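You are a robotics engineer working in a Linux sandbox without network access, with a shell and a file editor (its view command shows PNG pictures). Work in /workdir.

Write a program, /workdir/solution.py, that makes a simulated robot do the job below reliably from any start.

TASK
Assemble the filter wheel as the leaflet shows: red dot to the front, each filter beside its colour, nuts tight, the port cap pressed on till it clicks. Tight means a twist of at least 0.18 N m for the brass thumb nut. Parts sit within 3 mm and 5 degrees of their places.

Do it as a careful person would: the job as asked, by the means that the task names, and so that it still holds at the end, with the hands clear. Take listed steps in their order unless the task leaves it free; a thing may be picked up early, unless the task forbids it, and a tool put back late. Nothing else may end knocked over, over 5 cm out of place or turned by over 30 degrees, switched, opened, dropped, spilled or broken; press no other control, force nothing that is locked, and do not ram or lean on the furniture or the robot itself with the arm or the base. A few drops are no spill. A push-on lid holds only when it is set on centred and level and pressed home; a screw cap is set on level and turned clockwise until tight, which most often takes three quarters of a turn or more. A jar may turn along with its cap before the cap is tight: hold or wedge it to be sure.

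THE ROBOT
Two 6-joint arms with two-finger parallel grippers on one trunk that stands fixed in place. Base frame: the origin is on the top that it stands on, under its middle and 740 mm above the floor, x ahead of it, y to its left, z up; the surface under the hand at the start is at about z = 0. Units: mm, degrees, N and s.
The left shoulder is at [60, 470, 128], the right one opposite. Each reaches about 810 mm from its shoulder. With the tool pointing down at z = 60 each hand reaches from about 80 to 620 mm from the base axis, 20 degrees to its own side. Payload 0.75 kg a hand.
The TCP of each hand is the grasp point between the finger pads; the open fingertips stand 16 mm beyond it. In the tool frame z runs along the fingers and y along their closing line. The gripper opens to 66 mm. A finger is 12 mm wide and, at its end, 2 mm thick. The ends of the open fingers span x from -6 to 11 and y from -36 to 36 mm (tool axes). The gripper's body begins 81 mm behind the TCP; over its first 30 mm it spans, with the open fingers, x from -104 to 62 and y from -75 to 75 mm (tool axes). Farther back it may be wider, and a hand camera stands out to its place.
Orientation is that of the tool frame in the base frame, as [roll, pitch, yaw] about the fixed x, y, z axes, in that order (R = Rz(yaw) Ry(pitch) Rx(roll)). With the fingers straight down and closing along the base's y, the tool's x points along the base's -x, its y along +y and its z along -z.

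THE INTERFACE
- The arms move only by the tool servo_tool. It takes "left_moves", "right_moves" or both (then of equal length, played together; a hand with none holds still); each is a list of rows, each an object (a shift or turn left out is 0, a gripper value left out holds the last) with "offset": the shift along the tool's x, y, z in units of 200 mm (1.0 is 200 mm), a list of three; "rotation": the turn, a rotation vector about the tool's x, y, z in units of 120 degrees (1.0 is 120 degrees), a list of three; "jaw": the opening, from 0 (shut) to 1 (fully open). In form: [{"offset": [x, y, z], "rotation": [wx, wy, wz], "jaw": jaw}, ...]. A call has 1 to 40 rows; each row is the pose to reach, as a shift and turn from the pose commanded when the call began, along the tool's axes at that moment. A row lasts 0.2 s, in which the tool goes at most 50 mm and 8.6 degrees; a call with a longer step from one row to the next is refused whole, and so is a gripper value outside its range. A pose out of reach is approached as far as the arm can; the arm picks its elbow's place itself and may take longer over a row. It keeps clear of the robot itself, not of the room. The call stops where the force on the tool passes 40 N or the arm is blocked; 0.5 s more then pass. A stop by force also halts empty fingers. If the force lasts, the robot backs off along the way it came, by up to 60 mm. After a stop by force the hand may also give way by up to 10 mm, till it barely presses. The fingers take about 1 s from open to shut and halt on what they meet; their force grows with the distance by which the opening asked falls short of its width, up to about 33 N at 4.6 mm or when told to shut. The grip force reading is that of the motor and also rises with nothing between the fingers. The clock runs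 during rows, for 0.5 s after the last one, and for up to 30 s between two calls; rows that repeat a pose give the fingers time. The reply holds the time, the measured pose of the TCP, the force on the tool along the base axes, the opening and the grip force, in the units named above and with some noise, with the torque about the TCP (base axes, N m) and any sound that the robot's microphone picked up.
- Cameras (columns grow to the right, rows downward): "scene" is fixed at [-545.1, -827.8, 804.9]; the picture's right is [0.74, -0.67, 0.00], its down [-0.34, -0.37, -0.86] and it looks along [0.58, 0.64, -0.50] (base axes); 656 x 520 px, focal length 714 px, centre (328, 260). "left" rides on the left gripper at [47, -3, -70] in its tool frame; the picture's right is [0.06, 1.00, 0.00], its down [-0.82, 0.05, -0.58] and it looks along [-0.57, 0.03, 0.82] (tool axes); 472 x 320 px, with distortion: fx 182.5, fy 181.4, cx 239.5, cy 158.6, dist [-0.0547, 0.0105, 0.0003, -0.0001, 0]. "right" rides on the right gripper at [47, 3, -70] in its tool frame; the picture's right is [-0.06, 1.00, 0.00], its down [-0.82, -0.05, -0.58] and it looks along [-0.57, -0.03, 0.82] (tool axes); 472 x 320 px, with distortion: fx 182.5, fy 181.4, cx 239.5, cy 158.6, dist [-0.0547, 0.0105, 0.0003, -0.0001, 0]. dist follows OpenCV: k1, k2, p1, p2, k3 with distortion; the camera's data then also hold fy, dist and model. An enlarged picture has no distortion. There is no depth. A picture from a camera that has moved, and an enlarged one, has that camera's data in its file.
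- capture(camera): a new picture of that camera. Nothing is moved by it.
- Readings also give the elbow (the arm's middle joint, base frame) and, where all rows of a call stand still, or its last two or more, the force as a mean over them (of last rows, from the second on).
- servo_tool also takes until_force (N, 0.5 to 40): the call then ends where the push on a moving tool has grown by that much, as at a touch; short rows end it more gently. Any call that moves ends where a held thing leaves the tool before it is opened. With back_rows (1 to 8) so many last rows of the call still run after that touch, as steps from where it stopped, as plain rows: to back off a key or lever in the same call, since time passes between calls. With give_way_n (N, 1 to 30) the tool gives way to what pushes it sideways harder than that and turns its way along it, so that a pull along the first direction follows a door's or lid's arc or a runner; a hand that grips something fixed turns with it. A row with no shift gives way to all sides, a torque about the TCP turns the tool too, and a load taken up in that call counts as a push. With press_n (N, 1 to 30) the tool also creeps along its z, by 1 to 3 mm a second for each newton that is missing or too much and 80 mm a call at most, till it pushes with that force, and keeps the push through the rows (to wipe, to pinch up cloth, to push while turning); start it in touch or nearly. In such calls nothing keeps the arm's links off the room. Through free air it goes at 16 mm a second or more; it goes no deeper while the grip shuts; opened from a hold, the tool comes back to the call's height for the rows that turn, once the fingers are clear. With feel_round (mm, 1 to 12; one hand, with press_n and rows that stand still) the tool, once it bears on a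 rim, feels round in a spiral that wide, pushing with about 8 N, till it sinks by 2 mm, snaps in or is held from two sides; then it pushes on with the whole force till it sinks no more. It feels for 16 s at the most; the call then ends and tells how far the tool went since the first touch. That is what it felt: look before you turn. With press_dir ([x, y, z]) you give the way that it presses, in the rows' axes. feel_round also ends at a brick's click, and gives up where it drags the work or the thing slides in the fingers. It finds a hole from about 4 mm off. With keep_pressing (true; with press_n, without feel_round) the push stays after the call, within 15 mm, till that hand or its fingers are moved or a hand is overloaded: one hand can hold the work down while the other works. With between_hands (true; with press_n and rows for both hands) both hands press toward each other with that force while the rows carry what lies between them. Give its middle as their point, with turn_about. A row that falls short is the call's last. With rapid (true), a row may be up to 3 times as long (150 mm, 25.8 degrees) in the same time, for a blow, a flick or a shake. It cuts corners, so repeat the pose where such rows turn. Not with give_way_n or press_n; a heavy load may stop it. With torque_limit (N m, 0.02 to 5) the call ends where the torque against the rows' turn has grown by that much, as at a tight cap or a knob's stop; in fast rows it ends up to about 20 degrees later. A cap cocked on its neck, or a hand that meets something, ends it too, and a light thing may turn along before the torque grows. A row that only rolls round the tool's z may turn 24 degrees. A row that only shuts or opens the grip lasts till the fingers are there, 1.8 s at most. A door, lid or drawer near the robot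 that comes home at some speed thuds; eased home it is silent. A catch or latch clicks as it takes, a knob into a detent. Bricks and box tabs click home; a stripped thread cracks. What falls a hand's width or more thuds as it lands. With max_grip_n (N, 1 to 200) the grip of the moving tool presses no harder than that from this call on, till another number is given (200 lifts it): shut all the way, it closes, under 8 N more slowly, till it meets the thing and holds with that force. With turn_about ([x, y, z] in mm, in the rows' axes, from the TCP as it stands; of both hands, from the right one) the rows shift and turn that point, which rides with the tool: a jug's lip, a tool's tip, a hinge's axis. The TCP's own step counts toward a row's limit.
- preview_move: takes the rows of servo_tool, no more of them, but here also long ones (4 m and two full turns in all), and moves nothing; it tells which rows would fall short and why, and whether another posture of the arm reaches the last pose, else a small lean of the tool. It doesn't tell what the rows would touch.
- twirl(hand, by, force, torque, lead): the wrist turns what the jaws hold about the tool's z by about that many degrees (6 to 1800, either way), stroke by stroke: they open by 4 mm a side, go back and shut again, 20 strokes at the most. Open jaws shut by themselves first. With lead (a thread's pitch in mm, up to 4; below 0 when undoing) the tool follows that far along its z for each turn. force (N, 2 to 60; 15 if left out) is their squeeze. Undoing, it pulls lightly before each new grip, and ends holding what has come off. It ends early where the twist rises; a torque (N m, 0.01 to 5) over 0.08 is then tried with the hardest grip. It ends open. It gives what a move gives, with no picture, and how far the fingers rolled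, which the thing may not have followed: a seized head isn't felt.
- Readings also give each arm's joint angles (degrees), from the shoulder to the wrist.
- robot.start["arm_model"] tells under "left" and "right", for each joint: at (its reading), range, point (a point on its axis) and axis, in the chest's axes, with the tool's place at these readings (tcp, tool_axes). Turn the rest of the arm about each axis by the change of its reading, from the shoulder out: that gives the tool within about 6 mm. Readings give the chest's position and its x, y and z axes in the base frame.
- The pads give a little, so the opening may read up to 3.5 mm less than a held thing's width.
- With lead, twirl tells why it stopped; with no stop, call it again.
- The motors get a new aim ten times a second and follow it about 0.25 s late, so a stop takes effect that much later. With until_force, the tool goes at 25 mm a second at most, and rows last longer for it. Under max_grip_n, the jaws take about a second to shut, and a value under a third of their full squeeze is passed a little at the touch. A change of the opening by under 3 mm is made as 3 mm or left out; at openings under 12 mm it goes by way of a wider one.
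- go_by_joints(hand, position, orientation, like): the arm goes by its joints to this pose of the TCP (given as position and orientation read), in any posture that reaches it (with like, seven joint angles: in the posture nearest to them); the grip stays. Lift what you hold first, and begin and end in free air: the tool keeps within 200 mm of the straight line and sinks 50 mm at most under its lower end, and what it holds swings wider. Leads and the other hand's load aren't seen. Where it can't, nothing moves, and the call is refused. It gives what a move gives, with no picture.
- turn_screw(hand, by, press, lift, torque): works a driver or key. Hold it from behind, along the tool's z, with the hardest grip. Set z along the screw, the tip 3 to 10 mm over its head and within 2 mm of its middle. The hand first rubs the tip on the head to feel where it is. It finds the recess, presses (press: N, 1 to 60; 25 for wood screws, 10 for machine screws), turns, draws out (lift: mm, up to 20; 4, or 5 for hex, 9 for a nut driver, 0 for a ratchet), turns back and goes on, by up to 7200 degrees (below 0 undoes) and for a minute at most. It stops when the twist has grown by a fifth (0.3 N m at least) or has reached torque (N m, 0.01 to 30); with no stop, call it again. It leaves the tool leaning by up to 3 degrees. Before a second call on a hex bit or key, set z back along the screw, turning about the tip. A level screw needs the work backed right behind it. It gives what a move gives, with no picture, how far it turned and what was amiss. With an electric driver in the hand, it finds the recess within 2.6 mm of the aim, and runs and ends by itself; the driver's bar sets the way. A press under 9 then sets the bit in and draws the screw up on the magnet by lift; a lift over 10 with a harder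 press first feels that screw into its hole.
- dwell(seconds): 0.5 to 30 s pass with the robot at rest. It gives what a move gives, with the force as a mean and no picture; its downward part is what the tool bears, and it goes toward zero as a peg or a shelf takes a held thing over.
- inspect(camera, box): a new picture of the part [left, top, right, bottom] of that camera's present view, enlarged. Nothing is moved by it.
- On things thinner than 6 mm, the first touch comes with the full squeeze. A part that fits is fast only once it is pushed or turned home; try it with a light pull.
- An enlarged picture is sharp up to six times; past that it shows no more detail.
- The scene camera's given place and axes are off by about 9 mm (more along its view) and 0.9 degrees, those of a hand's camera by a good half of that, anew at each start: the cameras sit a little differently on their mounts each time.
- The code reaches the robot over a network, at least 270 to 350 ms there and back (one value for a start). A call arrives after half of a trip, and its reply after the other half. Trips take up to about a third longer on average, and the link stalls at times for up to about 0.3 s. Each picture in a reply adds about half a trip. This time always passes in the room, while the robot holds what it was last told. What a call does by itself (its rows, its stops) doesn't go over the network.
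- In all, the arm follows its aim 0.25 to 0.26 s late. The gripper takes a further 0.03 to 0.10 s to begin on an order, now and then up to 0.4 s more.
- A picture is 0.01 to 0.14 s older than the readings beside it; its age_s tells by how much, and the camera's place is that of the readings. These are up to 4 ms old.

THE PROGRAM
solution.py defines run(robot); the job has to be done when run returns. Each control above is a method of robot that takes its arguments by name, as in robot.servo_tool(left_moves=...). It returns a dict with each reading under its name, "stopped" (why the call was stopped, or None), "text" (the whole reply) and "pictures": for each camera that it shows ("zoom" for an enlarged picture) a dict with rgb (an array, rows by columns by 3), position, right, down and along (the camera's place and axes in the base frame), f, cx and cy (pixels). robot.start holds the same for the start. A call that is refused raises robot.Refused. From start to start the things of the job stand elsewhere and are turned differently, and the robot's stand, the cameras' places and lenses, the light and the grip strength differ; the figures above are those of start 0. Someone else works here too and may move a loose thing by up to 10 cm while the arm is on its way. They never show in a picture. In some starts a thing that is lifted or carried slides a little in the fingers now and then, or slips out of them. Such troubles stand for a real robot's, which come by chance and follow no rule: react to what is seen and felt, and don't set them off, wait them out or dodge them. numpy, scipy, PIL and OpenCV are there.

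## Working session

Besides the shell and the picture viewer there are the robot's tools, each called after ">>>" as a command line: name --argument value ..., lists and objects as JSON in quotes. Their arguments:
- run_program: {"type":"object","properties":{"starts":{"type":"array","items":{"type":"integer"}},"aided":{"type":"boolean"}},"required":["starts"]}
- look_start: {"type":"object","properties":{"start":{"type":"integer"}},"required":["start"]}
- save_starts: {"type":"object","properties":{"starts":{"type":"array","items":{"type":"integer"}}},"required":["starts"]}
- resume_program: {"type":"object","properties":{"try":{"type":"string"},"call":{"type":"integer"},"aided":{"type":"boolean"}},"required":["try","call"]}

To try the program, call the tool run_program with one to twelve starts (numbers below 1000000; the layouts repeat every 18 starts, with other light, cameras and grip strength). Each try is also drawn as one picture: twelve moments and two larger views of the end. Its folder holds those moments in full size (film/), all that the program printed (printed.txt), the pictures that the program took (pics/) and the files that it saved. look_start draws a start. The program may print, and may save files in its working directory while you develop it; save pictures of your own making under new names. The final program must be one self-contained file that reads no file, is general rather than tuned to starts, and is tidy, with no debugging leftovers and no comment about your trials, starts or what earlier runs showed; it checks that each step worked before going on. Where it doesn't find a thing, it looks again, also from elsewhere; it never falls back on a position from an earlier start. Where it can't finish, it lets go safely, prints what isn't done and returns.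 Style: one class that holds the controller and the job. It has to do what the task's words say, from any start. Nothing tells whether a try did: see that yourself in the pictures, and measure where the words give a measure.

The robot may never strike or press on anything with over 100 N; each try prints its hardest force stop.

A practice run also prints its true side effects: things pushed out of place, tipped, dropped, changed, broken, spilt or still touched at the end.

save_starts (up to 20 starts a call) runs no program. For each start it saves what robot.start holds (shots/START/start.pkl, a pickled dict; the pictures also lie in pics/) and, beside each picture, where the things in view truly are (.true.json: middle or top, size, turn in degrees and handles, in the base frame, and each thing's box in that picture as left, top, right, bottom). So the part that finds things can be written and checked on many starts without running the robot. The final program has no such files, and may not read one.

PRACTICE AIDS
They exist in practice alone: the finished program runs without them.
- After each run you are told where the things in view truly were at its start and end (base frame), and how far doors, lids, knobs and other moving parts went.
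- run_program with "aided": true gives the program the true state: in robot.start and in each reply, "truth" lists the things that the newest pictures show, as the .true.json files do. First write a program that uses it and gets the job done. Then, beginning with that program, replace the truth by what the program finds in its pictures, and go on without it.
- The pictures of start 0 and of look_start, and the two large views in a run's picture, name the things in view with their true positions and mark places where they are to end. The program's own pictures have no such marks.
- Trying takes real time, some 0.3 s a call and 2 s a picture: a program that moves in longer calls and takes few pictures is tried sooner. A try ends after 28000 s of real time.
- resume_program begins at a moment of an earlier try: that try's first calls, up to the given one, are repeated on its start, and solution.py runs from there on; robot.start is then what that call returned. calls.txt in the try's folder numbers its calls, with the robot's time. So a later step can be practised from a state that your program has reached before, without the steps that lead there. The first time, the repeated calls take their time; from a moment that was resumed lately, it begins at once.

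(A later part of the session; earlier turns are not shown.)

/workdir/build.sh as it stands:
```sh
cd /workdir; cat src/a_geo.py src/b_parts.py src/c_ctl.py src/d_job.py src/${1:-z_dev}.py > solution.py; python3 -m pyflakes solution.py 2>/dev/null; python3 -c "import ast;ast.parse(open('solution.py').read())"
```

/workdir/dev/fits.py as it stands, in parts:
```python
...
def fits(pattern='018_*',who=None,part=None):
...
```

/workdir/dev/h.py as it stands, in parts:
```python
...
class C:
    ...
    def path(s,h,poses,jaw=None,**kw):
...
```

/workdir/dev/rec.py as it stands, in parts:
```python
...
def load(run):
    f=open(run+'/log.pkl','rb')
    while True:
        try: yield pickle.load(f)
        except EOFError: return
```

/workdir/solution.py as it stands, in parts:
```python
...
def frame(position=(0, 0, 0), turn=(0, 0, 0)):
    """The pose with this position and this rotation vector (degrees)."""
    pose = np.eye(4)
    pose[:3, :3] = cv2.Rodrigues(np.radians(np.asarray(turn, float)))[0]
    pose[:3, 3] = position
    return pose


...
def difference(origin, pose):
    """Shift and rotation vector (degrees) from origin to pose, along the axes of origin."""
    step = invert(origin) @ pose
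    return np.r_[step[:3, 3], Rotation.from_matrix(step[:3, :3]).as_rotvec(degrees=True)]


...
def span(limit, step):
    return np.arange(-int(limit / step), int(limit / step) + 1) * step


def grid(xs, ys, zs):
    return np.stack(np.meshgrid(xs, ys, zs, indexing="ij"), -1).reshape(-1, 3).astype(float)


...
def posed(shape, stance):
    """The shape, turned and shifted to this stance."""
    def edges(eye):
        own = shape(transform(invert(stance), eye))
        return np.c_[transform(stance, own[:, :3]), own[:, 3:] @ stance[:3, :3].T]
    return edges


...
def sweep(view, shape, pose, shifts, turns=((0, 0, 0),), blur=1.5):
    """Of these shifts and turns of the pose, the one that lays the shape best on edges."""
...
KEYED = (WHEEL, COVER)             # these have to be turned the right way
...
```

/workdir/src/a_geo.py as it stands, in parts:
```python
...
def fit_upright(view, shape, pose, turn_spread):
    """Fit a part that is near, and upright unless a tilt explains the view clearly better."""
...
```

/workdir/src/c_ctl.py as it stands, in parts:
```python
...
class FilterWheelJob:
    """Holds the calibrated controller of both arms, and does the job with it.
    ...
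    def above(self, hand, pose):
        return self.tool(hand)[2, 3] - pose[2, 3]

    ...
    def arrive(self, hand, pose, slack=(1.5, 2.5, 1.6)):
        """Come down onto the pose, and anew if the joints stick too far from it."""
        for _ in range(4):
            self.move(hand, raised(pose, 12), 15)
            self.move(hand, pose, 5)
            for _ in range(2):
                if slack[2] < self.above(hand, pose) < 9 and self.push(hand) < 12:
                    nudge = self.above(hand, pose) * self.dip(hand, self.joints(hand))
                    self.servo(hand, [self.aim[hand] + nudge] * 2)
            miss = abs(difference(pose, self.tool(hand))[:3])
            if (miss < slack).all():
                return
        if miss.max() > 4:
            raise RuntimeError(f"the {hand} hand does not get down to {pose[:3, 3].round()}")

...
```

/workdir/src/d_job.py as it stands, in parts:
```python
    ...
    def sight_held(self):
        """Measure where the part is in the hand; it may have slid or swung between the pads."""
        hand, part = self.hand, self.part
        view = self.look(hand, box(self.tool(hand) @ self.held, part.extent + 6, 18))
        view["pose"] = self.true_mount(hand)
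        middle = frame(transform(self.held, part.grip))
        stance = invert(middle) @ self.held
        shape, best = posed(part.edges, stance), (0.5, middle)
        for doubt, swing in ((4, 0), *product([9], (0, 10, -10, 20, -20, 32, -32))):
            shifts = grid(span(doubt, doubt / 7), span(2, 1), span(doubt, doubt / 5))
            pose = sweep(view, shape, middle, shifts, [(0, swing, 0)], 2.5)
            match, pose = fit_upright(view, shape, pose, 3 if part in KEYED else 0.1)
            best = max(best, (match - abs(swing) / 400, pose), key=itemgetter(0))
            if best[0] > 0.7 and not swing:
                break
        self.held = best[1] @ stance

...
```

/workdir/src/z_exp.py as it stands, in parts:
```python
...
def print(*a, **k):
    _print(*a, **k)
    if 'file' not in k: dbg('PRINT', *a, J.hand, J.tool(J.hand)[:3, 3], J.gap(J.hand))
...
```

View /tmp/h.png

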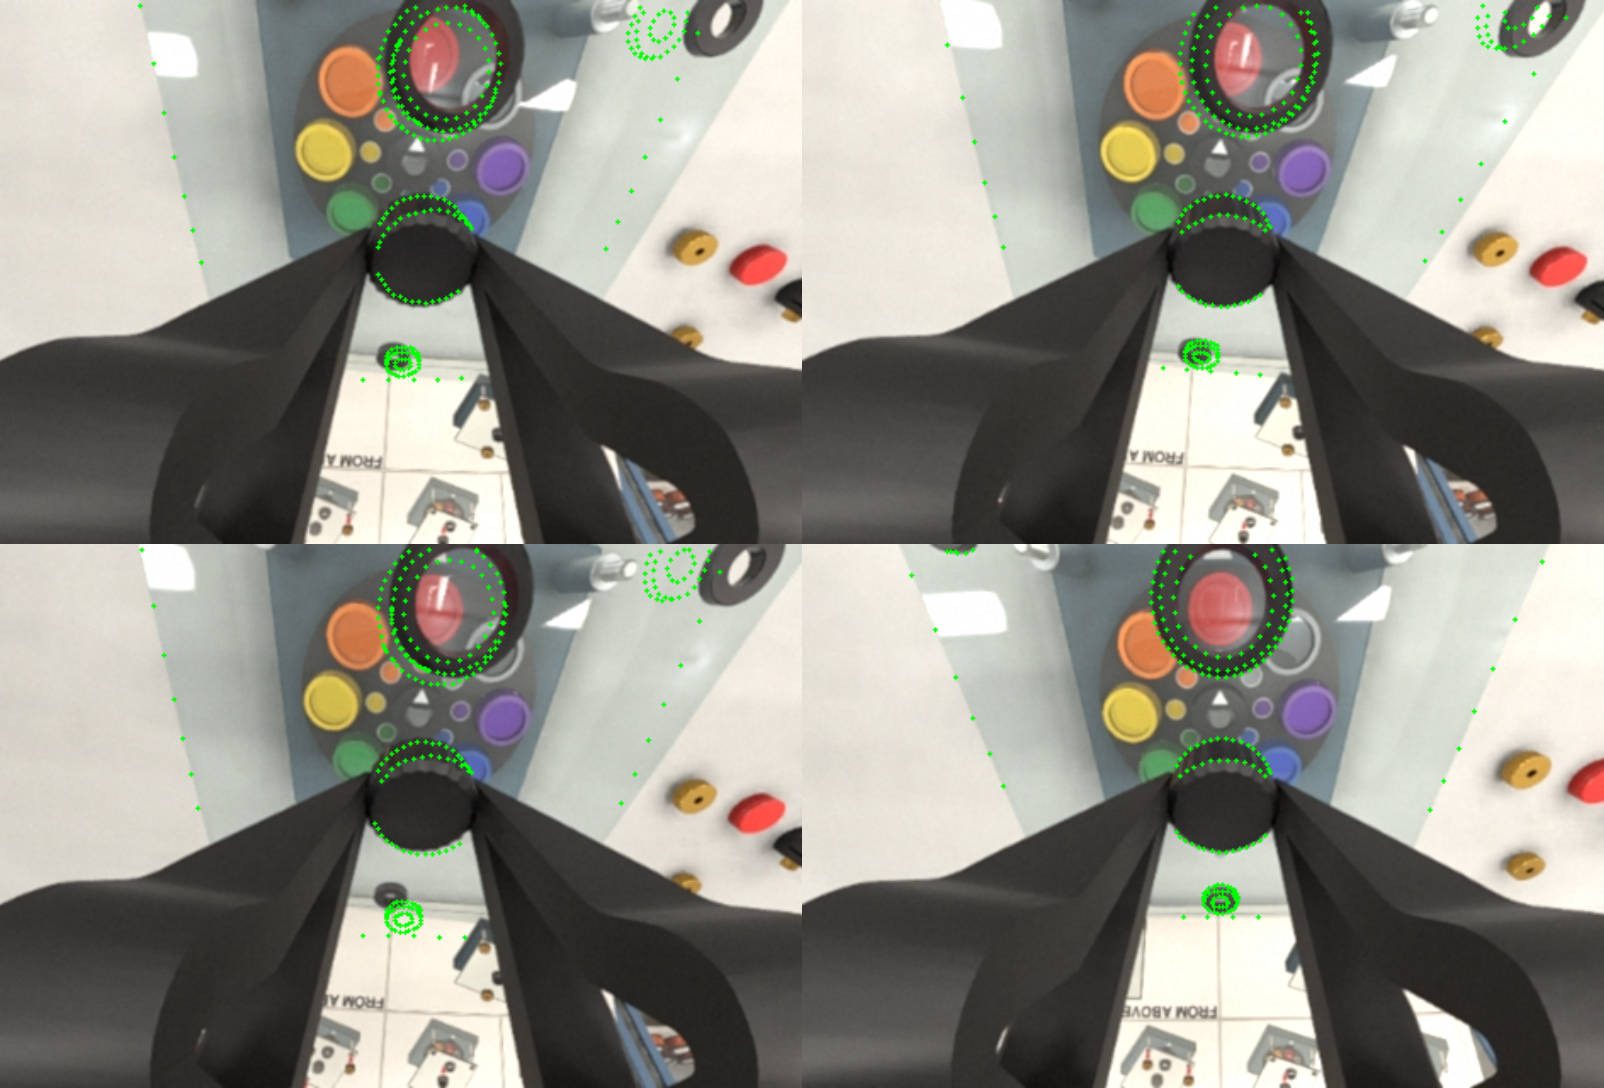

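```bash
cd /workdir && python3 - <<'E'
p='src/d_job.py'; s=open(p).read()
old='''            pose = sweep(view, shape, middle, shifts, [(0, swing, 0)], 2.5)
'''
assert old in s
s=s.replace(old,'''            pose = sweep(view, shape, middle @ frame(turn=(0, swing, 0)), shifts, turns, 2.5)
''')
old='''        shape, best = posed(part.edges, stance), (0.5, middle)
'''
assert old in s
s=s.replace(old,old+'''        turns = grid([0], [0], span(18 if part in KEYED else 0, 1.5))
''')
s=s.replace('it may have slid or swung between the pads."""','it may have slid, swung or turned there."""')
open(p,'w').write(s)
p='src/c_ctl.py'; s=open(p).read()
old="        if miss.max() > 4:\n"
assert old in s
s=s.replace(old,"        if max(*miss[:2], self.above(hand, pose)) > 4:\n")
open(p,'w').write(s)
E
sh build.sh z_final; awk 'length>100' solution.py
cat > /tmp/b.py <<'E'
import sys,pickle,glob,numpy as np,time
sys.path[:0]=['/workdir','/workdir/dev']
import solution as S, final_v1 as O
np.set_printoptions(precision=2,suppress=True,linewidth=200)
def held(M,view,name,h):
    J=M.FilterWheelJob.__new__(M.FilterWheelJob); J.hand='left'; J.part=[p for p in M.STEPS if p.name==name][0]; J.held=h.copy()
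    J.look=lambda *a: dict(view); J.tool=lambda *a: np.eye(4); J.true_mount=lambda *a: view['pose']
    ms=[]; f=M.fit_upright
    def g(*a): o=f(*a); ms.append(o[0]); return o
    M.fit_upright=g; t=time.process_time(); J.sight_held(); M.fit_upright=f
    return J.held,max(ms),time.process_time()-t
for run in ['/workdir/runs/028_start202']+sorted(glob.glob('/workdir/runs/02[23]_*')):
    try: f=open(run+'/fits.pkl','rb')
    except OSError: continue
    while True:
        try: n,who,name,view,pose,out,loc=pickle.load(f)
        except Exception: break
        if who=='sight_held' and (name in('wheel','cover') or '028' in run):
            view['pixels']=np.float32(view['rgb']); h=loc['middle']@loc['stance']
            a=held(O,view,name,h); b=held(S,view,name,h)
            print(run[-8:],n,name,'old %.2f new %.2f cpu %.1f'%(a[1],b[1],b[2]),S.difference(a[0],b[0]))
E
python3 /tmp/b.py
```

```text
start202 105 bush old 0.82 new 0.82 cpu 0.1 [0. 0. 0. 0. 0. 0.]
start202 136 bush old 1.00 new 1.00 cpu 0.1 [0. 0. 0. 0. 0. 0.]
start202 231 wheel old 0.88 new 0.93 cpu 1.6 [-0.    0.02  0.08 -0.04  0.04 -0.05]
start202 268 red cell old 0.98 new 0.98 cpu 0.1 [0. 0. 0. 0. 0. 0.]
start202 294 red cell old 0.96 new 0.96 cpu 0.1 [0. 0. 0. 0. 0. 0.]
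start202 329 orange cell old 0.95 new 0.95 cpu 0.1 [0. 0. 0. 0. 0. 0.]
start202 344 orange cell old 0.88 new 0.88 cpu 0.1 [0. 0. 0. 0. 0. 0.]
start202 377 yellow cell old 0.91 new 0.91 cpu 0.1 [0. 0. 0. 0. 0. 0.]
start202 412 green cell old 0.97 new 0.97 cpu 0.1 [0. 0. 0. 0. 0. 0.]
start202 442 teal cell old 0.90 new 0.90 cpu 0.0 [0. 0. 0. 0. 0. 0.]
start202 467 teal cell old 0.88 new 0.88 cpu 0.4 [0. 0. 0. 0. 0. 0.]
start202 502 blue cell old 1.00 new 1.00 cpu 0.1 [0. 0. 0. 0. 0. 0.]
start202 528 blue cell old 0.95 new 0.95 cpu 0.1 [0. 0. 0. 0. 0. 0.]
start202 557 purple cell old 0.88 new 0.88 cpu 0.1 [0. 0. 0. 0. 0. 0.]
start202 585 grey cell old 0.96 new 0.96 cpu 0.1 [0. 0. 0. 0. 0. 0.]
start202 639 cover old 0.40 new 0.47 cpu 8.3 [0. 0. 0. 0. 0. 0.]
start202 650 cover old 0.49 new 0.50 cpu 7.7 [0. 0. 0. 0. 0. 0.]
start202 659 cover old 0.38 new 0.49 cpu 9.0 [0. 0. 0. 0. 0. 0.]
start202 670 cover old 0.39 new 0.40 cpu 9.6 [0. 0. 0. 0. 0. 0.]
start202 697 cover old 0.90 new 0.42 cpu 7.6 [ 0.41  0.11 -0.19  0.03  0.05 -0.05]
start202 724 left nut old 0.85 new 0.85 cpu 0.0 [0. 0. 0. 0. 0. 0.]
start202 832 right nut old 0.86 new 0.86 cpu 0.0 [0. 0. 0. 0. 0. 0.]
start202 947 back nut old 0.85 new 0.85 cpu 0.0 [0. 0. 0. 0. 0. 0.]
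start202 1047 port cap old 1.00 new 1.00 cpu 0.0 [0. 0. 0. 0. 0. 0.]
```

```bash
cd /workdir && python3 - <<'E'
p='src/d_job.py'; s=open(p).read()
a=s.index("        turns = grid([0], [0], span(18"); b=s.index("        self.held = best[1] @ stance")
s=s[:a]+'''        turns = sorted(span(15 if part in KEYED else 0, 2.5), key=abs)
        for doubt, swing, turn in (*product([4], [0], turns),
                                   *product([9], (0, 10, -10, 20, -20, 32, -32), [0])):
            shifts = grid(span(doubt, doubt / 7), span(2, 1), span(doubt, doubt / 5))
            pose = sweep(view, shape, middle, shifts, [(0, swing, turn)], 2.5)
            match, pose = fit_upright(view, shape, pose, 3 if part in KEYED else 0.1)
            best = max(best, (match - abs(swing) / 400, pose), key=itemgetter(0))
            if best[0] > 0.7 and not swing:
                break
'''+s[b:]
open(p,'w').write(s)
E
sh build.sh z_final; sed -i 's/return J.held,max(ms),time.process_time()-t/return J.held,max(ms),time.process_time()-t,np.array(ms)/; s/S.difference(a\[0\],b\[0\]))/S.difference(a[0],b[0]),b[3])/' /tmp/b.py; python3 /tmp/b.py | grep -E "wheel|cover"; ls runs/*/fits.pkl
```

```text
start202 231 wheel old 0.88 new 0.88 cpu 0.1 [0. 0. 0. 0. 0. 0.] [0.88]
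start202 639 cover old 0.40 new 0.81 cpu 0.3 [-0.34  0.18 -1.6  -0.16 -0.29 -3.52] [0.4  0.36 0.81]
start202 650 cover old 0.49 new 0.86 cpu 0.3 [-0.97  0.54 -0.3   0.58  0.54 -4.04] [0.49 0.39 0.86]
start202 659 cover old 0.38 new 0.89 cpu 0.3 [-1.04  0.55  0.07  0.45  0.59 -4.8 ] [0.37 0.37 0.89]
start202 670 cover old 0.39 new 0.86 cpu 0.7 [-1.    0.65  0.24  0.63  0.4  -5.34] [0.39 0.35 0.42 0.34 0.86]
start202 697 cover old 0.90 new 0.90 cpu 0.1 [0. 0. 0. 0. 0. 0.] [0.9]
runs/015_start114/fits.pkl
runs/016_start114/fits.pkl
runs/017_start106/fits.pkl
runs/017_start112/fits.pkl
runs/018_start117/fits.pkl
runs/019_start130/fits.pkl
runs/019_start135/fits.pkl
runs/020_start132/fits.pkl
runs/020_start148/fits.pkl
runs/025_start112/fits.pkl
runs/026_start112/fits.pkl
runs/028_start202/fits.pkl
```

```bash
cd /workdir && sed -i 's/span(15 if part in KEYED else 0, 2.5)/span(16 if part in KEYED else 0, 2)/' src/d_job.py && sh build.sh z_final && python3 /tmp/b.py | grep -E "wheel|cover"; awk 'length>100' solution.py; cp solution.py final_v2.py; sh build.sh z_dev
```

```text
start202 231 wheel old 0.88 new 0.88 cpu 0.1 [0. 0. 0. 0. 0. 0.] [0.88]
start202 639 cover old 0.40 new 0.80 cpu 0.3 [-0.33  0.2  -1.7  -0.17 -0.2  -3.49] [0.4  0.39 0.8 ]
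start202 650 cover old 0.49 new 0.86 cpu 0.5 [-0.98  0.54 -0.3   0.59  0.54 -4.05] [0.49 0.37 0.4  0.38 0.86]
start202 659 cover old 0.38 new 0.89 cpu 0.5 [-1.06  0.53  0.05  0.47  0.62 -4.83] [0.37 0.36 0.48 0.39 0.89]
start202 670 cover old 0.39 new 0.86 cpu 0.6 [-1.    0.65  0.23  0.63  0.41 -5.34] [0.39 0.36 0.42 0.34 0.86]
start202 697 cover old 0.90 new 0.90 cpu 0.1 [0. 0. 0. 0. 0. 0.] [0.9]
```

>>> run_program --starts '[216,217,219,220,223,227,230,232,233,238,239,242]'

```text
start 216: the program ran to its end; ended at 1647 s after 890 calls; force stops 0; side effects: none; picture: runs/029_start216/film.png
truly, at the start (base frame, mm): thrust bush middle [86.0, 71.0, 5.0], turned 100.0 degrees; pocket wheel middle [311.0, -110.0, 11.0], turned -8.0 degrees; red filter cell middle [448.0, 153.0, 8.0], turned -43.0 degrees; yellow filter cell middle [384.0, -358.0, 8.0], turned 164.0 degrees; green filter cell middle [427.0, -34.0, 8.0], turned 69.0 degrees; teal filter cell middle [175.0, -139.0, 8.0], turned 147.0 degrees; blue filter cell middle [454.0, -117.0, 8.0], turned -176.0 degrees; purple filter cell middle [452.0, 19.0, 8.0], turned 36.0 degrees; grey filter cell middle [117.0, -210.0, 8.0], turned 13.0 degrees; clear wheel cover middle [165.0, 233.0, 13.0], turned 154.0 degrees; brass thumb nut middle [400.0, 187.0, 7.0], turned -99.0 degrees; brass thumb nut middle [349.0, 239.0, 7.0], turned -92.0 degrees; brass thumb nut middle [317.0, 374.0, 7.0], turned -89.0 degrees; port cap middle [381.0, 314.0, 6.0], turned -68.0 degrees; beam splitter head middle [310.0, 425.0, 21.0], turned -90.0 degrees; screen clip middle [225.0, 420.0, 13.0], turned -90.0 degrees
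truly, at the end (base frame, mm): pocket wheel middle [305.0, 75.0, 47.0], turned -89.0 degrees; red filter cell middle [264.0, 74.0, 46.0], turned -33.0 degrees; orange filter cell middle [276.0, 45.0, 46.0], turned -55.0 degrees; yellow filter cell middle [306.0, 33.0, 46.0], turned -155.0 degrees; green filter cell middle [336.0, 46.0, 46.0], turned 11.0 degrees; teal filter cell middle [347.0, 76.0, 46.0], turned -114.0 degrees; blue filter cell middle [334.0, 105.0, 46.0], turned -85.0 degrees; purple filter cell middle [305.0, 117.0, 46.0], turned 47.0 degrees; grey filter cell middle [275.0, 104.0, 46.0], turned -34.0 degrees; clear wheel cover middle [307.0, 74.0, 75.0], turned -90.0 degrees; brass thumb nut middle [243.0, 137.0, 73.0], turned -66.0 degrees; brass thumb nut middle [373.0, 75.0, 73.0], turned 173.0 degrees; brass thumb nut middle [243.0, 13.0, 73.0], turned -112.0 degrees; port cap middle [263.0, 74.0, 75.0], turned -169.0 degrees; beam splitter head middle [310.0, 425.0, 21.0], turned -90.0 degrees; screen clip middle [225.0, 420.0, 13.0], turned -90.0 degrees
The filter wheel is assembled.
15 cpu 100

start 217: the program ran to its end; ended at 1676 s after 900 calls; force stops 0; side effects: none; picture: runs/029_start217/film.png
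truly, at the start (base frame, mm): thrust bush middle [466.0, 34.0, 5.0], turned -103.0 degrees; pocket wheel middle [248.0, -110.0, 11.0], turned 132.0 degrees; red filter cell middle [389.0, -86.0, 8.0], turned -80.0 degrees; orange filter cell middle [467.0, -166.0, 8.0], turned 99.0 degrees; yellow filter cell middle [131.0, -249.0, 8.0], turned 106.0 degrees; green filter cell middle [361.0, 170.0, 8.0], turned 172.0 degrees; teal filter cell middle [383.0, -192.0, 8.0], turned -151.0 degrees; blue filter cell middle [370.0, -266.0, 8.0], turned 175.0 degrees; purple filter cell middle [436.0, 169.0, 8.0], turned -116.0 degrees; grey filter cell middle [456.0, -237.0, 8.0], turned -118.0 degrees; clear wheel cover middle [138.0, 221.0, 13.0], turned 37.0 degrees; brass thumb nut middle [350.0, 283.0, 7.0], turned -98.0 degrees; brass thumb nut middle [390.0, 224.0, 7.0], turned -119.0 degrees; brass thumb nut middle [299.0, 269.0, 7.0], turned -89.0 degrees; port cap middle [356.0, 346.0, 6.0], turned -115.0 degrees; filter wheel leaflet middle [602.0, 64.0, 133.0], turned -91.0 degrees
truly, at the end (base frame, mm): pocket wheel middle [305.0, 75.0, 47.0], turned -90.0 degrees; red filter cell middle [263.0, 75.0, 46.0], turned -170.0 degrees; orange filter cell middle [275.0, 45.0, 46.0], turned -20.0 degrees; yellow filter cell middle [305.0, 33.0, 46.0], turned 110.0 degrees; green filter cell middle [335.0, 45.0, 46.0], turned 144.0 degrees; teal filter cell middle [347.0, 74.0, 46.0], turned 117.0 degrees; blue filter cell middle [335.0, 104.0, 46.0], turned -122.0 degrees; purple filter cell middle [305.0, 116.0, 46.0], turned -104.0 degrees; grey filter cell middle [275.0, 105.0, 46.0], turned -71.0 degrees; clear wheel cover middle [307.0, 75.0, 75.0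], turned -90.0 degrees; brass thumb nut middle [243.0, 13.0, 73.0], turned 137.0 degrees; brass thumb nut middle [243.0, 137.0, 73.0], turned -108.0 degrees; brass thumb nut middle [373.0, 75.0, 73.0], turned -103.0 degrees; port cap middle [263.0, 75.0, 75.0], turned -155.0 degrees; beam splitter head middle [310.0, 425.0, 21.0], turned -90.0 degrees; screen clip middle [225.0, 420.0, 13.0], turned -90.0 degrees
The filter wheel is assembled.
15 cpu 101

start 219: the program ran to its end; ended at 1635 s after 874 calls; force stops 0; side effects: none; picture: runs/029_start219/film.png
truly, at the start (base frame, mm): thrust bush middle [459.0, -274.0, 5.0], turned 119.0 degrees; pocket wheel middle [306.0, -140.0, 11.0], turned -75.0 degrees; red filter cell middle [156.0, 90.0, 8.0], turned -16.0 degrees; orange filter cell middle [186.0, -274.0, 8.0], turned 29.0 degrees; yellow filter cell middle [300.0, -341.0, 8.0], turned 7.0 degrees; green filter cell middle [389.0, -245.0, 8.0], turned -149.0 degrees; teal filter cell middle [553.0, -215.0, 8.0], turned -48.0 degrees; blue filter cell middle [442.0, -129.0, 8.0], turned 149.0 degrees; purple filter cell middle [453.0, 21.0, 8.0], turned 68.0 degrees; grey filter cell middle [452.0, 99.0, 8.0], turned 84.0 degrees; clear wheel cover middle [137.0, 241.0, 13.0], turned -167.0 degrees; brass thumb nut middle [283.0, 179.0, 7.0], turned -7.0 degrees; brass thumb nut middle [270.0, 295.0, 7.0], turned 41.0 degrees; brass thumb nut middle [418.0, 367.0, 7.0], turned -75.0 degrees; port cap middle [428.0, 230.0, 6.0], turned -118.0 degrees; filter wheel leaflet middle [599.0, 75.0, 133.0], turned -90.0 degrees
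truly, at the end (base frame, mm): pocket wheel middle [305.0, 75.0, 47.0], turned -91.0 degrees; red filter cell middle [264.0, 75.0, 46.0], turned -17.0 degrees; orange filter cell middle [275.0, 46.0, 46.0], turned 19.0 degrees; yellow filter cell middle [304.0, 33.0, 46.0], turned 66.0 degrees; green filter cell middle [334.0, 45.0, 46.0], turned 34.0 degrees; teal filter cell middle [347.0, 73.0, 46.0], turned 12.0 degrees; blue filter cell middle [336.0, 103.0, 46.0], turned -110.0 degrees; purple filter cell middle [306.0, 116.0, 46.0], turned 137.0 degrees; grey filter cell middle [276.0, 104.0, 46.0], turned 32.0 degrees; clear wheel cover middle [308.0, 74.0, 75.0], turned -90.0 degrees; brass thumb nut middle [243.0, 13.0, 73.0], turned -1.0 degrees; brass thumb nut middle [243.0, 137.0, 73.0], turned 53.0 degrees; brass thumb nut middle [373.0, 75.0, 73.0], turned -99.0 degrees; port cap middle [264.0, 75.0, 75.0], turned -177.0 degrees; beam splitter head middle [310.0, 425.0, 21.0], turned -90.0 degrees; screen clip middle [225.0, 420.0, 13.0], turned -90.0 degrees
The filter wheel is assembled.
15 cpu 102

start 220: the program ran to its end; ended at 1956 s after 1049 calls; force stops 0; side effects: none; picture: runs/029_start220/film.png
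truly, at the start (base frame, mm): thrust bush middle [400.0, -164.0, 5.0], turned 132.0 degrees; pocket wheel middle [225.0, -92.0, 11.0], turned -43.0 degrees; red filter cell middle [442.0, -47.0, 8.0], turned 81.0 degrees; orange filter cell middle [339.0, -368.0, 8.0], turned 153.0 degrees; green filter cell middle [355.0, -42.0, 8.0], turned 26.0 degrees; teal filter cell middle [369.0, -264.0, 8.0], turned 15.0 degrees; blue filter cell middle [201.0, -248.0, 8.0], turned -100.0 degrees; purple filter cell middle [169.0, 29.0, 8.0], turned 88.0 degrees; grey filter cell middle [371.0, 166.0, 8.0], turned 161.0 degrees; clear wheel cover middle [235.0, 269.0, 13.0], turned -93.0 degrees; brass thumb nut middle [425.0, 166.0, 7.0], turned -38.0 degrees; brass thumb nut middle [358.0, 293.0, 7.0], turned -61.0 degrees; brass thumb nut middle [454.0, 348.0, 7.0], turned -116.0 degrees; port cap middle [370.0, 360.0, 6.0], turned -59.0 degrees; filter wheel leaflet middle [599.0, 75.0, 133.0], turned -90.0 degrees; beam splitter head middle [310.0, 425.0, 21.0], turned -90.0 degrees
truly, at the end (base frame, mm): pocket wheel middle [305.0, 75.0, 47.0], turned -89.0 degrees; red filter cell middle [263.0, 74.0, 46.0], turned -37.0 degrees; orange filter cell middle [276.0, 45.0, 46.0], turned -154.0 degrees; yellow filter cell middle [306.0, 33.0, 46.0], turned -101.0 degrees; green filter cell middle [335.0, 46.0, 46.0], turned -177.0 degrees; teal filter cell middle [347.0, 76.0, 46.0], turned 84.0 degrees; blue filter cell middle [334.0, 105.0, 46.0], turned 50.0 degrees; purple filter cell middle [304.0, 117.0, 46.0], turned 89.0 degrees; grey filter cell middle [275.0, 104.0, 46.0], turned 142.0 degrees; clear wheel cover middle [308.0, 74.0, 75.0], turned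 -90.0 degrees; brass thumb nut middle [243.0, 137.0, 73.0], turned -91.0 degrees; brass thumb nut middle [373.0, 75.0, 73.0], turned 53.0 degrees; brass thumb nut middle [243.0, 13.0, 73.0], turned 119.0 degrees; port cap middle [264.0, 74.0, 75.0], turned -58.0 degrees; beam splitter head middle [310.0, 425.0, 21.0], turned -90.0 degrees; screen clip middle [225.0, 420.0, 13.0], turned -90.0 degrees
fitting the left nut: it has slipped out of the fingers
fitting the left nut: it has slipped out of the fingers
The filter wheel is assembled.
15 cpu 133

start 223: the program ran to its end; ended at 1963 s after 1028 calls; force stops 1, the hardest at 40 N; side effects: none; picture: runs/029_start223/film.png
truly, at the start (base frame, mm): thrust bush middle [492.0, -393.0, 5.0], turned 82.0 degrees; pocket wheel middle [179.0, -180.0, 11.0], turned -52.0 degrees; red filter cell middle [392.0, -176.0, 8.0], turned 48.0 degrees; orange filter cell middle [137.0, -334.0, 8.0], turned 19.0 degrees; yellow filter cell middle [430.0, -252.0, 8.0], turned -161.0 degrees; green filter cell middle [159.0, 59.0, 8.0], turned -111.0 degrees; teal filter cell middle [223.0, -368.0, 8.0], turned -132.0 degrees; blue filter cell middle [440.0, -35.0, 8.0], turned 53.0 degrees; purple filter cell middle [341.0, -374.0, 8.0], turned -175.0 degrees; grey filter cell middle [390.0, 79.0, 8.0], turned -129.0 degrees; clear wheel cover middle [270.0, 175.0, 13.0], turned -92.0 degrees; brass thumb nut middle [423.0, 26.0, 7.0], turned 132.0 degrees; brass thumb nut middle [457.0, 120.0, 7.0], turned -106.0 degrees; brass thumb nut middle [424.0, 223.0, 7.0], turned -77.0 degrees; port cap middle [407.0, 173.0, 6.0], turned -98.0 degrees; mirror head middle [396.0, 405.0, 23.0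], turned -90.0 degrees
truly, at the end (base frame, mm): pocket wheel middle [305.0, -25.0, 47.0], turned -91.0 degrees; red filter cell middle [263.0, -25.0, 46.0], turned 137.0 degrees; orange filter cell middle [275.0, -54.0, 46.0], turned 98.0 degrees; yellow filter cell middle [305.0, -67.0, 46.0], turned -151.0 degrees; green filter cell middle [334.0, -55.0, 46.0], turned -72.0 degrees; teal filter cell middle [347.0, -26.0, 46.0], turned -70.0 degrees; blue filter cell middle [335.0, 4.0, 46.0], turned -167.0 degrees; purple filter cell middle [306.0, 16.0, 46.0], turned -147.0 degrees; grey filter cell middle [276.0, 4.0, 46.0], turned -169.0 degrees; clear wheel cover middle [308.0, -26.0, 75.0], turned -90.0 degrees; brass thumb nut middle [373.0, -25.0, 73.0], turned -36.0 degrees; brass thumb nut middle [243.0, 37.0, 73.0], turned -92.0 degrees; brass thumb nut middle [243.0, -87.0, 73.0], turned 147.0 degrees; port cap middle [264.0, -26.0, 75.0], turned -108.0 degrees; beam splitter head middle [310.0, 405.0, 21.0], turned -90.0 degrees; beam splitter head middle [310.0, 325.0, 21.0], turned -90.0 degrees
fitting the blue cell: the fingers have not got it
fitting the back nut: the right hand does not get down to [413.  28.  19.]
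fitting the back nut: stopped in row 3 (right hand): the force on the tool passed its limit at 40 N (the readings are from after the stop); the commanded pose is now the measured one
fitting the back nut: the right hand does not get down to [413.  28.  19.]
fitting the back nut: the right hand does not get down to [420.  22.  20.]
fitting the back nut: the right hand does not get down to [419.  27.  21.]
fitting the back nut: the right hand does not get down to [418.  27.  21.]
The filter wheel is assembled.
15 cpu 110

start 227: the program ran to its end; ended at 1810 s after 973 calls; force stops 0; side effects: none; picture: runs/029_start227/film.png
truly, at the start (base frame, mm): thrust bush middle [396.0, -178.0, 5.0], turned 179.0 degrees; pocket wheel middle [186.0, -110.0, 11.0], turned -20.0 degrees; red filter cell middle [409.0, -103.0, 8.0], turned -114.0 degrees; orange filter cell middle [442.0, -197.0, 8.0], turned -178.0 degrees; yellow filter cell middle [297.0, -107.0, 8.0], turned -142.0 degrees; green filter cell middle [182.0, 97.0, 8.0], turned 83.0 degrees; teal filter cell middle [305.0, -213.0, 8.0], turned 170.0 degrees; purple filter cell middle [502.0, -236.0, 8.0], turned 153.0 degrees; grey filter cell middle [106.0, 80.0, 8.0], turned -147.0 degrees; clear wheel cover middle [169.0, 232.0, 13.0], turned -37.0 degrees; brass thumb nut middle [416.0, 163.0, 7.0], turned 83.0 degrees; brass thumb nut middle [310.0, 247.0, 7.0], turned -68.0 degrees; brass thumb nut middle [395.0, 294.0, 7.0], turned -86.0 degrees; port cap middle [364.0, 232.0, 6.0], turned -105.0 degrees; filter wheel leaflet middle [600.0, 76.0, 133.0], turned -90.0 degrees; beam splitter head middle [310.0, 425.0, 21.0], turned -90.0 degrees
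truly, at the end (base frame, mm): pocket wheel middle [305.0, 75.0, 47.0], turned -90.0 degrees; red filter cell middle [263.0, 75.0, 46.0], turned -42.0 degrees; orange filter cell middle [276.0, 46.0, 46.0], turned 171.0 degrees; yellow filter cell middle [305.0, 33.0, 46.0], turned 98.0 degrees; green filter cell middle [335.0, 46.0, 46.0], turned 172.0 degrees; teal filter cell middle [347.0, 75.0, 46.0], turned 23.0 degrees; blue filter cell middle [335.0, 105.0, 46.0], turned 143.0 degrees; purple filter cell middle [305.0, 117.0, 46.0], turned -166.0 degrees; grey filter cell middle [276.0, 104.0, 46.0], turned -117.0 degrees; clear wheel cover middle [307.0, 74.0, 75.0], turned -90.0 degrees; brass thumb nut middle [243.0, 13.0, 73.0], turned 107.0 degrees; brass thumb nut middle [373.0, 75.0, 73.0], turned -94.0 degrees; brass thumb nut middle [243.0, 137.0, 73.0], turned -74.0 degrees; port cap middle [263.0, 75.0, 75.0], turned -75.0 degrees; beam splitter head middle [310.0, 425.0, 21.0], turned -90.0 degrees; screen clip middle [225.0, 420.0, 13.0], turned -90.0 degrees
fitting the bush: the fingers have not got it
fitting the red cell: it has slipped out of the fingers
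The filter wheel is assembled.
15 cpu 110

start 230: the program ran to its end; ended at 1631 s after 886 calls; force stops 0; side effects: none; picture: runs/029_start230/film.png
truly, at the start (base frame, mm): thrust bush middle [156.0, 68.0, 5.0], turned 72.0 degrees; pocket wheel middle [200.0, -101.0, 11.0], turned -58.0 degrees; red filter cell middle [372.0, -167.0, 8.0], turned 134.0 degrees; orange filter cell middle [408.0, -282.0, 8.0], turned -35.0 degrees; yellow filter cell middle [35.0, -90.0, 8.0], turned 90.0 degrees; green filter cell middle [353.0, -222.0, 8.0], turned 163.0 degrees; teal filter cell middle [428.0, -70.0, 8.0], turned 52.0 degrees; blue filter cell middle [485.0, -228.0, 8.0], turned 117.0 degrees; purple filter cell middle [419.0, 71.0, 8.0], turned -47.0 degrees; grey filter cell middle [250.0, -249.0, 8.0], turned 178.0 degrees; clear wheel cover middle [257.0, 290.0, 13.0], turned 5.0 degrees; brass thumb nut middle [456.0, 207.0, 7.0], turned -117.0 degrees; brass thumb nut middle [418.0, 275.0, 7.0], turned -92.0 degrees; brass thumb nut middle [374.0, 216.0, 7.0], turned 117.0 degrees; port cap middle [424.0, 326.0, 6.0], turned -88.0 degrees; filter wheel leaflet middle [600.0, 77.0, 133.0], turned -90.0 degrees
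truly, at the end (base frame, mm): pocket wheel middle [305.0, 75.0, 47.0], turned -91.0 degrees; red filter cell middle [263.0, 75.0, 46.0], turned 162.0 degrees; orange filter cell middle [275.0, 46.0, 46.0], turned 132.0 degrees; yellow filter cell middle [304.0, 33.0, 46.0], turned 131.0 degrees; green filter cell middle [334.0, 45.0, 46.0], turned -95.0 degrees; teal filter cell middle [347.0, 74.0, 46.0], turned 126.0 degrees; blue filter cell middle [335.0, 104.0, 46.0], turned -142.0 degrees; purple filter cell middle [306.0, 117.0, 46.0], turned -48.0 degrees; grey filter cell middle [275.0, 105.0, 46.0], turned -126.0 degrees; clear wheel cover middle [309.0, 74.0, 82.0], turned -88.0 degrees; brass thumb nut middle [456.0, 207.0, 7.0], turned -117.0 degrees; brass thumb nut middle [418.0, 275.0, 7.0], turned -92.0 degrees; brass thumb nut middle [374.0, 216.0, 7.0], turned 117.0 degrees; port cap middle [424.0, 326.0, 6.0], turned -88.0 degrees; beam splitter head middle [310.0, 425.0, 21.0], turned -90.0 degrees; screen clip middle [225.0, 420.0, 13.0], turned -90.0 degrees
Stopping: the cover is not to be found. Not done: cover, left nut, right nut, back nut, port cap.
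10 cpu 235

start 232: the program ran to its end; ended at 1783 s after 990 calls; force stops 0; side effects: none; picture: runs/029_start232/film.png
truly, at the start (base frame, mm): thrust bush middle [289.0, -251.0, 5.0], turned 158.0 degrees; pocket wheel middle [261.0, -86.0, 11.0], turned 4.0 degrees; red filter cell middle [359.0, -86.0, 8.0], turned -158.0 degrees; orange filter cell middle [171.0, 41.0, 8.0], turned -101.0 degrees; yellow filter cell middle [466.0, -174.0, 8.0], turned -128.0 degrees; green filter cell middle [230.0, -203.0, 8.0], turned -97.0 degrees; teal filter cell middle [366.0, -303.0, 8.0], turned -123.0 degrees; blue filter cell middle [361.0, -143.0, 8.0], turned 94.0 degrees; purple filter cell middle [43.0, -95.0, 8.0], turned -173.0 degrees; grey filter cell middle [420.0, -117.0, 8.0], turned 116.0 degrees; clear wheel cover middle [238.0, 287.0, 13.0], turned -88.0 degrees; brass thumb nut middle [426.0, 211.0, 7.0], turned -43.0 degrees; brass thumb nut middle [359.0, 202.0, 7.0], turned -116.0 degrees; brass thumb nut middle [457.0, 358.0, 7.0], turned -18.0 degrees; port cap middle [393.0, 291.0, 6.0], turned -100.0 degrees; filter wheel leaflet middle [605.0, 103.0, 133.0], turned -90.0 degrees
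truly, at the end (base frame, mm): pocket wheel middle [305.0, 75.0, 47.0], turned -90.0 degrees; red filter cell middle [263.0, 75.0, 46.0], turned 180.0 degrees; orange filter cell middle [275.0, 45.0, 46.0], turned -123.0 degrees; yellow filter cell middle [305.0, 33.0, 46.0], turned -69.0 degrees; green filter cell middle [335.0, 45.0, 46.0], turned -26.0 degrees; teal filter cell middle [347.0, 75.0, 46.0], turned 117.0 degrees; blue filter cell middle [335.0, 104.0, 46.0], turned 161.0 degrees; purple filter cell middle [305.0, 116.0, 46.0], turned 177.0 degrees; grey filter cell middle [276.0, 104.0, 46.0], turned -75.0 degrees; clear wheel cover middle [307.0, 74.0, 75.0], turned -90.0 degrees; brass thumb nut middle [243.0, 137.0, 73.0], turned -64.0 degrees; brass thumb nut middle [373.0, 75.0, 73.0], turned -83.0 degrees; brass thumb nut middle [243.0, 13.0, 73.0], turned -142.0 degrees; port cap middle [263.0, 74.0, 75.0], turned 170.0 degrees; beam splitter head middle [310.0, 425.0, 21.0], turned -90.0 degrees; screen clip middle [225.0, 420.0, 13.0], turned -90.0 degrees
fitting the cover: the fingers have not got it
The filter wheel is assembled.
15 cpu 118

start 233: the program ran to its end; ended at 1758 s after 939 calls; force stops 0; side effects: none; picture: runs/029_start233/film.png
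truly, at the start (base frame, mm): thrust bush middle [430.0, 81.0, 5.0], turned 72.0 degrees; pocket wheel middle [151.0, -53.0, 11.0], turned -21.0 degrees; red filter cell middle [314.0, -357.0, 8.0], turned 102.0 degrees; orange filter cell middle [366.0, -108.0, 8.0], turned 43.0 degrees; yellow filter cell middle [232.0, -260.0, 8.0], turned -81.0 degrees; green filter cell middle [385.0, -54.0, 8.0], turned -63.0 degrees; teal filter cell middle [382.0, -304.0, 8.0], turned 98.0 degrees; blue filter cell middle [326.0, -171.0, 8.0], turned -162.0 degrees; purple filter cell middle [466.0, -189.0, 8.0], turned 140.0 degrees; grey filter cell middle [465.0, -95.0, 8.0], turned 23.0 degrees; clear wheel cover middle [106.0, 218.0, 13.0], turned 58.0 degrees; brass thumb nut middle [453.0, 127.0, 7.0], turned -99.0 degrees; brass thumb nut middle [347.0, 318.0, 7.0], turned -104.0 degrees; brass thumb nut middle [455.0, 218.0, 7.0], turned -106.0 degrees; port cap middle [371.0, 239.0, 6.0], turned -87.0 degrees; filter wheel leaflet middle [599.0, 75.0, 133.0], turned -90.0 degrees
truly, at the end (base frame, mm): pocket wheel middle [305.0, 75.0, 47.0], turned -89.0 degrees; red filter cell middle [263.0, 74.0, 46.0], turned 154.0 degrees; orange filter cell middle [276.0, 45.0, 46.0], turned 57.0 degrees; yellow filter cell middle [305.0, 33.0, 46.0], turned -42.0 degrees; green filter cell middle [335.0, 46.0, 46.0], turned 160.0 degrees; teal filter cell middle [347.0, 76.0, 46.0], turned 36.0 degrees; blue filter cell middle [334.0, 105.0, 46.0], turned -49.0 degrees; purple filter cell middle [304.0, 117.0, 46.0], turned 149.0 degrees; grey filter cell middle [275.0, 105.0, 46.0], turned 72.0 degrees; clear wheel cover middle [306.0, 74.0, 75.0], turned -90.0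 degrees; brass thumb nut middle [243.0, 137.0, 73.0], turned 149.0 degrees; brass thumb nut middle [243.0, 13.0, 73.0], turned 170.0 degrees; port cap middle [262.0, 74.0, 75.0], turned -37.0 degrees; beam splitter head middle [310.0, 425.0, 21.0], turned -90.0 degrees; mirror head middle [396.0, 425.0, 23.0], turned -90.0 degrees; new flashlamp middle [460.0, -640.0, 18.0], turned 90.0 degrees
The filter wheel is assembled.
15 cpu 111

start 238: the program ran to its end; ended at 1746 s after 930 calls; force stops 0; side effects: none; picture: runs/029_start238/film.png
truly, at the start (base frame, mm): thrust bush middle [400.0, -164.0, 5.0], turned 132.0 degrees; pocket wheel middle [225.0, -92.0, 11.0], turned -43.0 degrees; orange filter cell middle [339.0, -368.0, 8.0], turned 153.0 degrees; yellow filter cell middle [121.0, -221.0, 8.0], turned -130.0 degrees; green filter cell middle [355.0, -42.0, 8.0], turned 26.0 degrees; teal filter cell middle [369.0, -264.0, 8.0], turned 15.0 degrees; blue filter cell middle [201.0, -248.0, 8.0], turned -100.0 degrees; purple filter cell middle [169.0, 29.0, 8.0], turned 88.0 degrees; grey filter cell middle [371.0, 166.0, 8.0], turned 161.0 degrees; clear wheel cover middle [235.0, 269.0, 13.0], turned -93.0 degrees; brass thumb nut middle [425.0, 166.0, 7.0], turned -38.0 degrees; brass thumb nut middle [358.0, 293.0, 7.0], turned -61.0 degrees; brass thumb nut middle [454.0, 348.0, 7.0], turned -116.0 degrees; port cap middle [370.0, 360.0, 6.0], turned -59.0 degrees; filter wheel leaflet middle [599.0, 75.0, 133.0], turned -90.0 degrees; beam splitter head middle [310.0, 425.0, 21.0], turned -90.0 degrees
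truly, at the end (base frame, mm): pocket wheel middle [305.0, 75.0, 47.0], turned -90.0 degrees; red filter cell middle [263.0, 75.0, 46.0], turned 131.0 degrees; orange filter cell middle [275.0, 46.0, 46.0], turned -64.0 degrees; yellow filter cell middle [305.0, 33.0, 46.0], turned 111.0 degrees; green filter cell middle [334.0, 45.0, 46.0], turned -54.0 degrees; teal filter cell middle [347.0, 75.0, 46.0], turned 100.0 degrees; blue filter cell middle [335.0, 105.0, 46.0], turned -13.0 degrees; purple filter cell middle [305.0, 117.0, 46.0], turned 45.0 degrees; grey filter cell middle [275.0, 105.0, 46.0], turned -58.0 degrees; clear wheel cover middle [307.0, 74.0, 75.0], turned -90.0 degrees; brass thumb nut middle [243.0, 13.0, 73.0], turned -1.0 degrees; brass thumb nut middle [243.0, 137.0, 73.0], turned -49.0 degrees; brass thumb nut middle [373.0, 75.0, 73.0], turned -108.0 degrees; port cap middle [263.0, 75.0, 75.0], turned -129.0 degrees; beam splitter head middle [310.0, 425.0, 21.0], turned -90.0 degrees; screen clip middle [225.0, 420.0, 13.0], turned -90.0 degrees
The filter wheel is assembled.
15 cpu 99

start 239: the program ran to its end; ended at 1890 s after 1021 calls; force stops 0; side effects: none; picture: runs/029_start239/film.png
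truly, at the start (base frame, mm): thrust bush middle [548.0, -150.0, 5.0], turned 113.0 degrees; pocket wheel middle [252.0, -146.0, 11.0], turned -32.0 degrees; red filter cell middle [480.0, -329.0, 8.0], turned -50.0 degrees; orange filter cell middle [200.0, 23.0, 8.0], turned 14.0 degrees; yellow filter cell middle [371.0, -207.0, 8.0], turned 59.0 degrees; green filter cell middle [367.0, -94.0, 8.0], turned -138.0 degrees; teal filter cell middle [425.0, 115.0, 8.0], turned 99.0 degrees; blue filter cell middle [466.0, 47.0, 8.0], turned -99.0 degrees; purple filter cell middle [437.0, -255.0, 8.0], turned 14.0 degrees; grey filter cell middle [365.0, -259.0, 8.0], turned -89.0 degrees; clear wheel cover middle [98.0, 183.0, 13.0], turned 87.0 degrees; brass thumb nut middle [321.0, 241.0, 7.0], turned 177.0 degrees; brass thumb nut middle [410.0, 208.0, 7.0], turned -76.0 degrees; brass thumb nut middle [342.0, 359.0, 7.0], turned -61.0 degrees; port cap middle [430.0, 341.0, 6.0], turned -73.0 degrees; filter wheel leaflet middle [601.0, 122.0, 133.0], turned -90.0 degrees
truly, at the end (base frame, mm): pocket wheel middle [305.0, 75.0, 47.0], turned -90.0 degrees; red filter cell middle [263.0, 75.0, 46.0], turned -38.0 degrees; orange filter cell middle [276.0, 45.0, 46.0], turned -17.0 degrees; yellow filter cell middle [305.0, 33.0, 46.0], turned 28.0 degrees; green filter cell middle [334.0, 46.0, 46.0], turned 147.0 degrees; teal filter cell middle [347.0, 75.0, 46.0], turned -23.0 degrees; blue filter cell middle [335.0, 104.0, 46.0], turned -20.0 degrees; purple filter cell middle [305.0, 117.0, 46.0], turned -139.0 degrees; grey filter cell middle [275.0, 104.0, 46.0], turned 9.0 degrees; clear wheel cover middle [307.0, 74.0, 75.0], turned -90.0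 degrees; brass thumb nut middle [373.0, 75.0, 73.0], turned 128.0 degrees; brass thumb nut middle [243.0, 137.0, 73.0], turned -13.0 degrees; brass thumb nut middle [243.0, 13.0, 73.0], turned -121.0 degrees; port cap middle [263.0, 75.0, 75.0], turned -35.0 degrees; beam splitter head middle [310.0, 425.0, 21.0], turned -90.0 degrees; screen clip middle [225.0, 420.0, 13.0], turned -90.0 degrees
The filter wheel is assembled.
15 cpu 108

start 242: the program ran to its end; ended at 1965 s after 1008 calls; force stops 0; side effects: none; picture: runs/029_start242/film.png
truly, at the start (base frame, mm): thrust bush middle [312.0, -246.0, 5.0], turned -178.0 degrees; pocket wheel middle [152.0, -81.0, 11.0], turned 95.0 degrees; red filter cell middle [101.0, 123.0, 8.0], turned 108.0 degrees; orange filter cell middle [301.0, -155.0, 8.0], turned 50.0 degrees; yellow filter cell middle [551.0, -188.0, 8.0], turned -151.0 degrees; green filter cell middle [311.0, -64.0, 8.0], turned 36.0 degrees; teal filter cell middle [486.0, -177.0, 8.0], turned -111.0 degrees; blue filter cell middle [207.0, -201.0, 8.0], turned -179.0 degrees; purple filter cell middle [131.0, -242.0, 8.0], turned -100.0 degrees; grey filter cell middle [391.0, -103.0, 8.0], turned -136.0 degrees; clear wheel cover middle [163.0, 265.0, 13.0], turned 51.0 degrees; brass thumb nut middle [423.0, 149.0, 7.0], turned 49.0 degrees; brass thumb nut middle [348.0, 317.0, 7.0], turned -63.0 degrees; brass thumb nut middle [340.0, 255.0, 7.0], turned -126.0 degrees; port cap middle [441.0, 333.0, 6.0], turned -122.0 degrees; filter wheel leaflet middle [599.0, 75.0, 133.0], turned -90.0 degrees
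truly, at the end (base frame, mm): pocket wheel middle [305.0, 75.0, 47.0], turned -90.0 degrees; red filter cell middle [263.0, 75.0, 46.0], turned 153.0 degrees; orange filter cell middle [276.0, 45.0, 46.0], turned 22.0 degrees; yellow filter cell middle [305.0, 33.0, 46.0], turned -79.0 degrees; green filter cell middle [335.0, 45.0, 46.0], turned -42.0 degrees; teal filter cell middle [347.0, 75.0, 46.0], turned 94.0 degrees; blue filter cell middle [335.0, 105.0, 46.0], turned -110.0 degrees; purple filter cell middle [305.0, 116.0, 46.0], turned 79.0 degrees; grey filter cell middle [275.0, 104.0, 46.0], turned 107.0 degrees; clear wheel cover middle [308.0, 74.0, 75.0], turned -90.0 degrees; brass thumb nut middle [243.0, 137.0, 73.0], turned 119.0 degrees; brass thumb nut middle [243.0, 13.0, 73.0], turned 169.0 degrees; brass thumb nut middle [373.0, 75.0, 73.0], turned 144.0 degrees; port cap middle [264.0, 74.0, 75.0], turned -141.0 degrees; beam splitter head middle [310.0, 425.0, 21.0], turned -90.0 degrees; screen clip middle [225.0, 420.0, 13.0], turned -90.0 degrees
The filter wheel is assembled.
15 cpu 110
```

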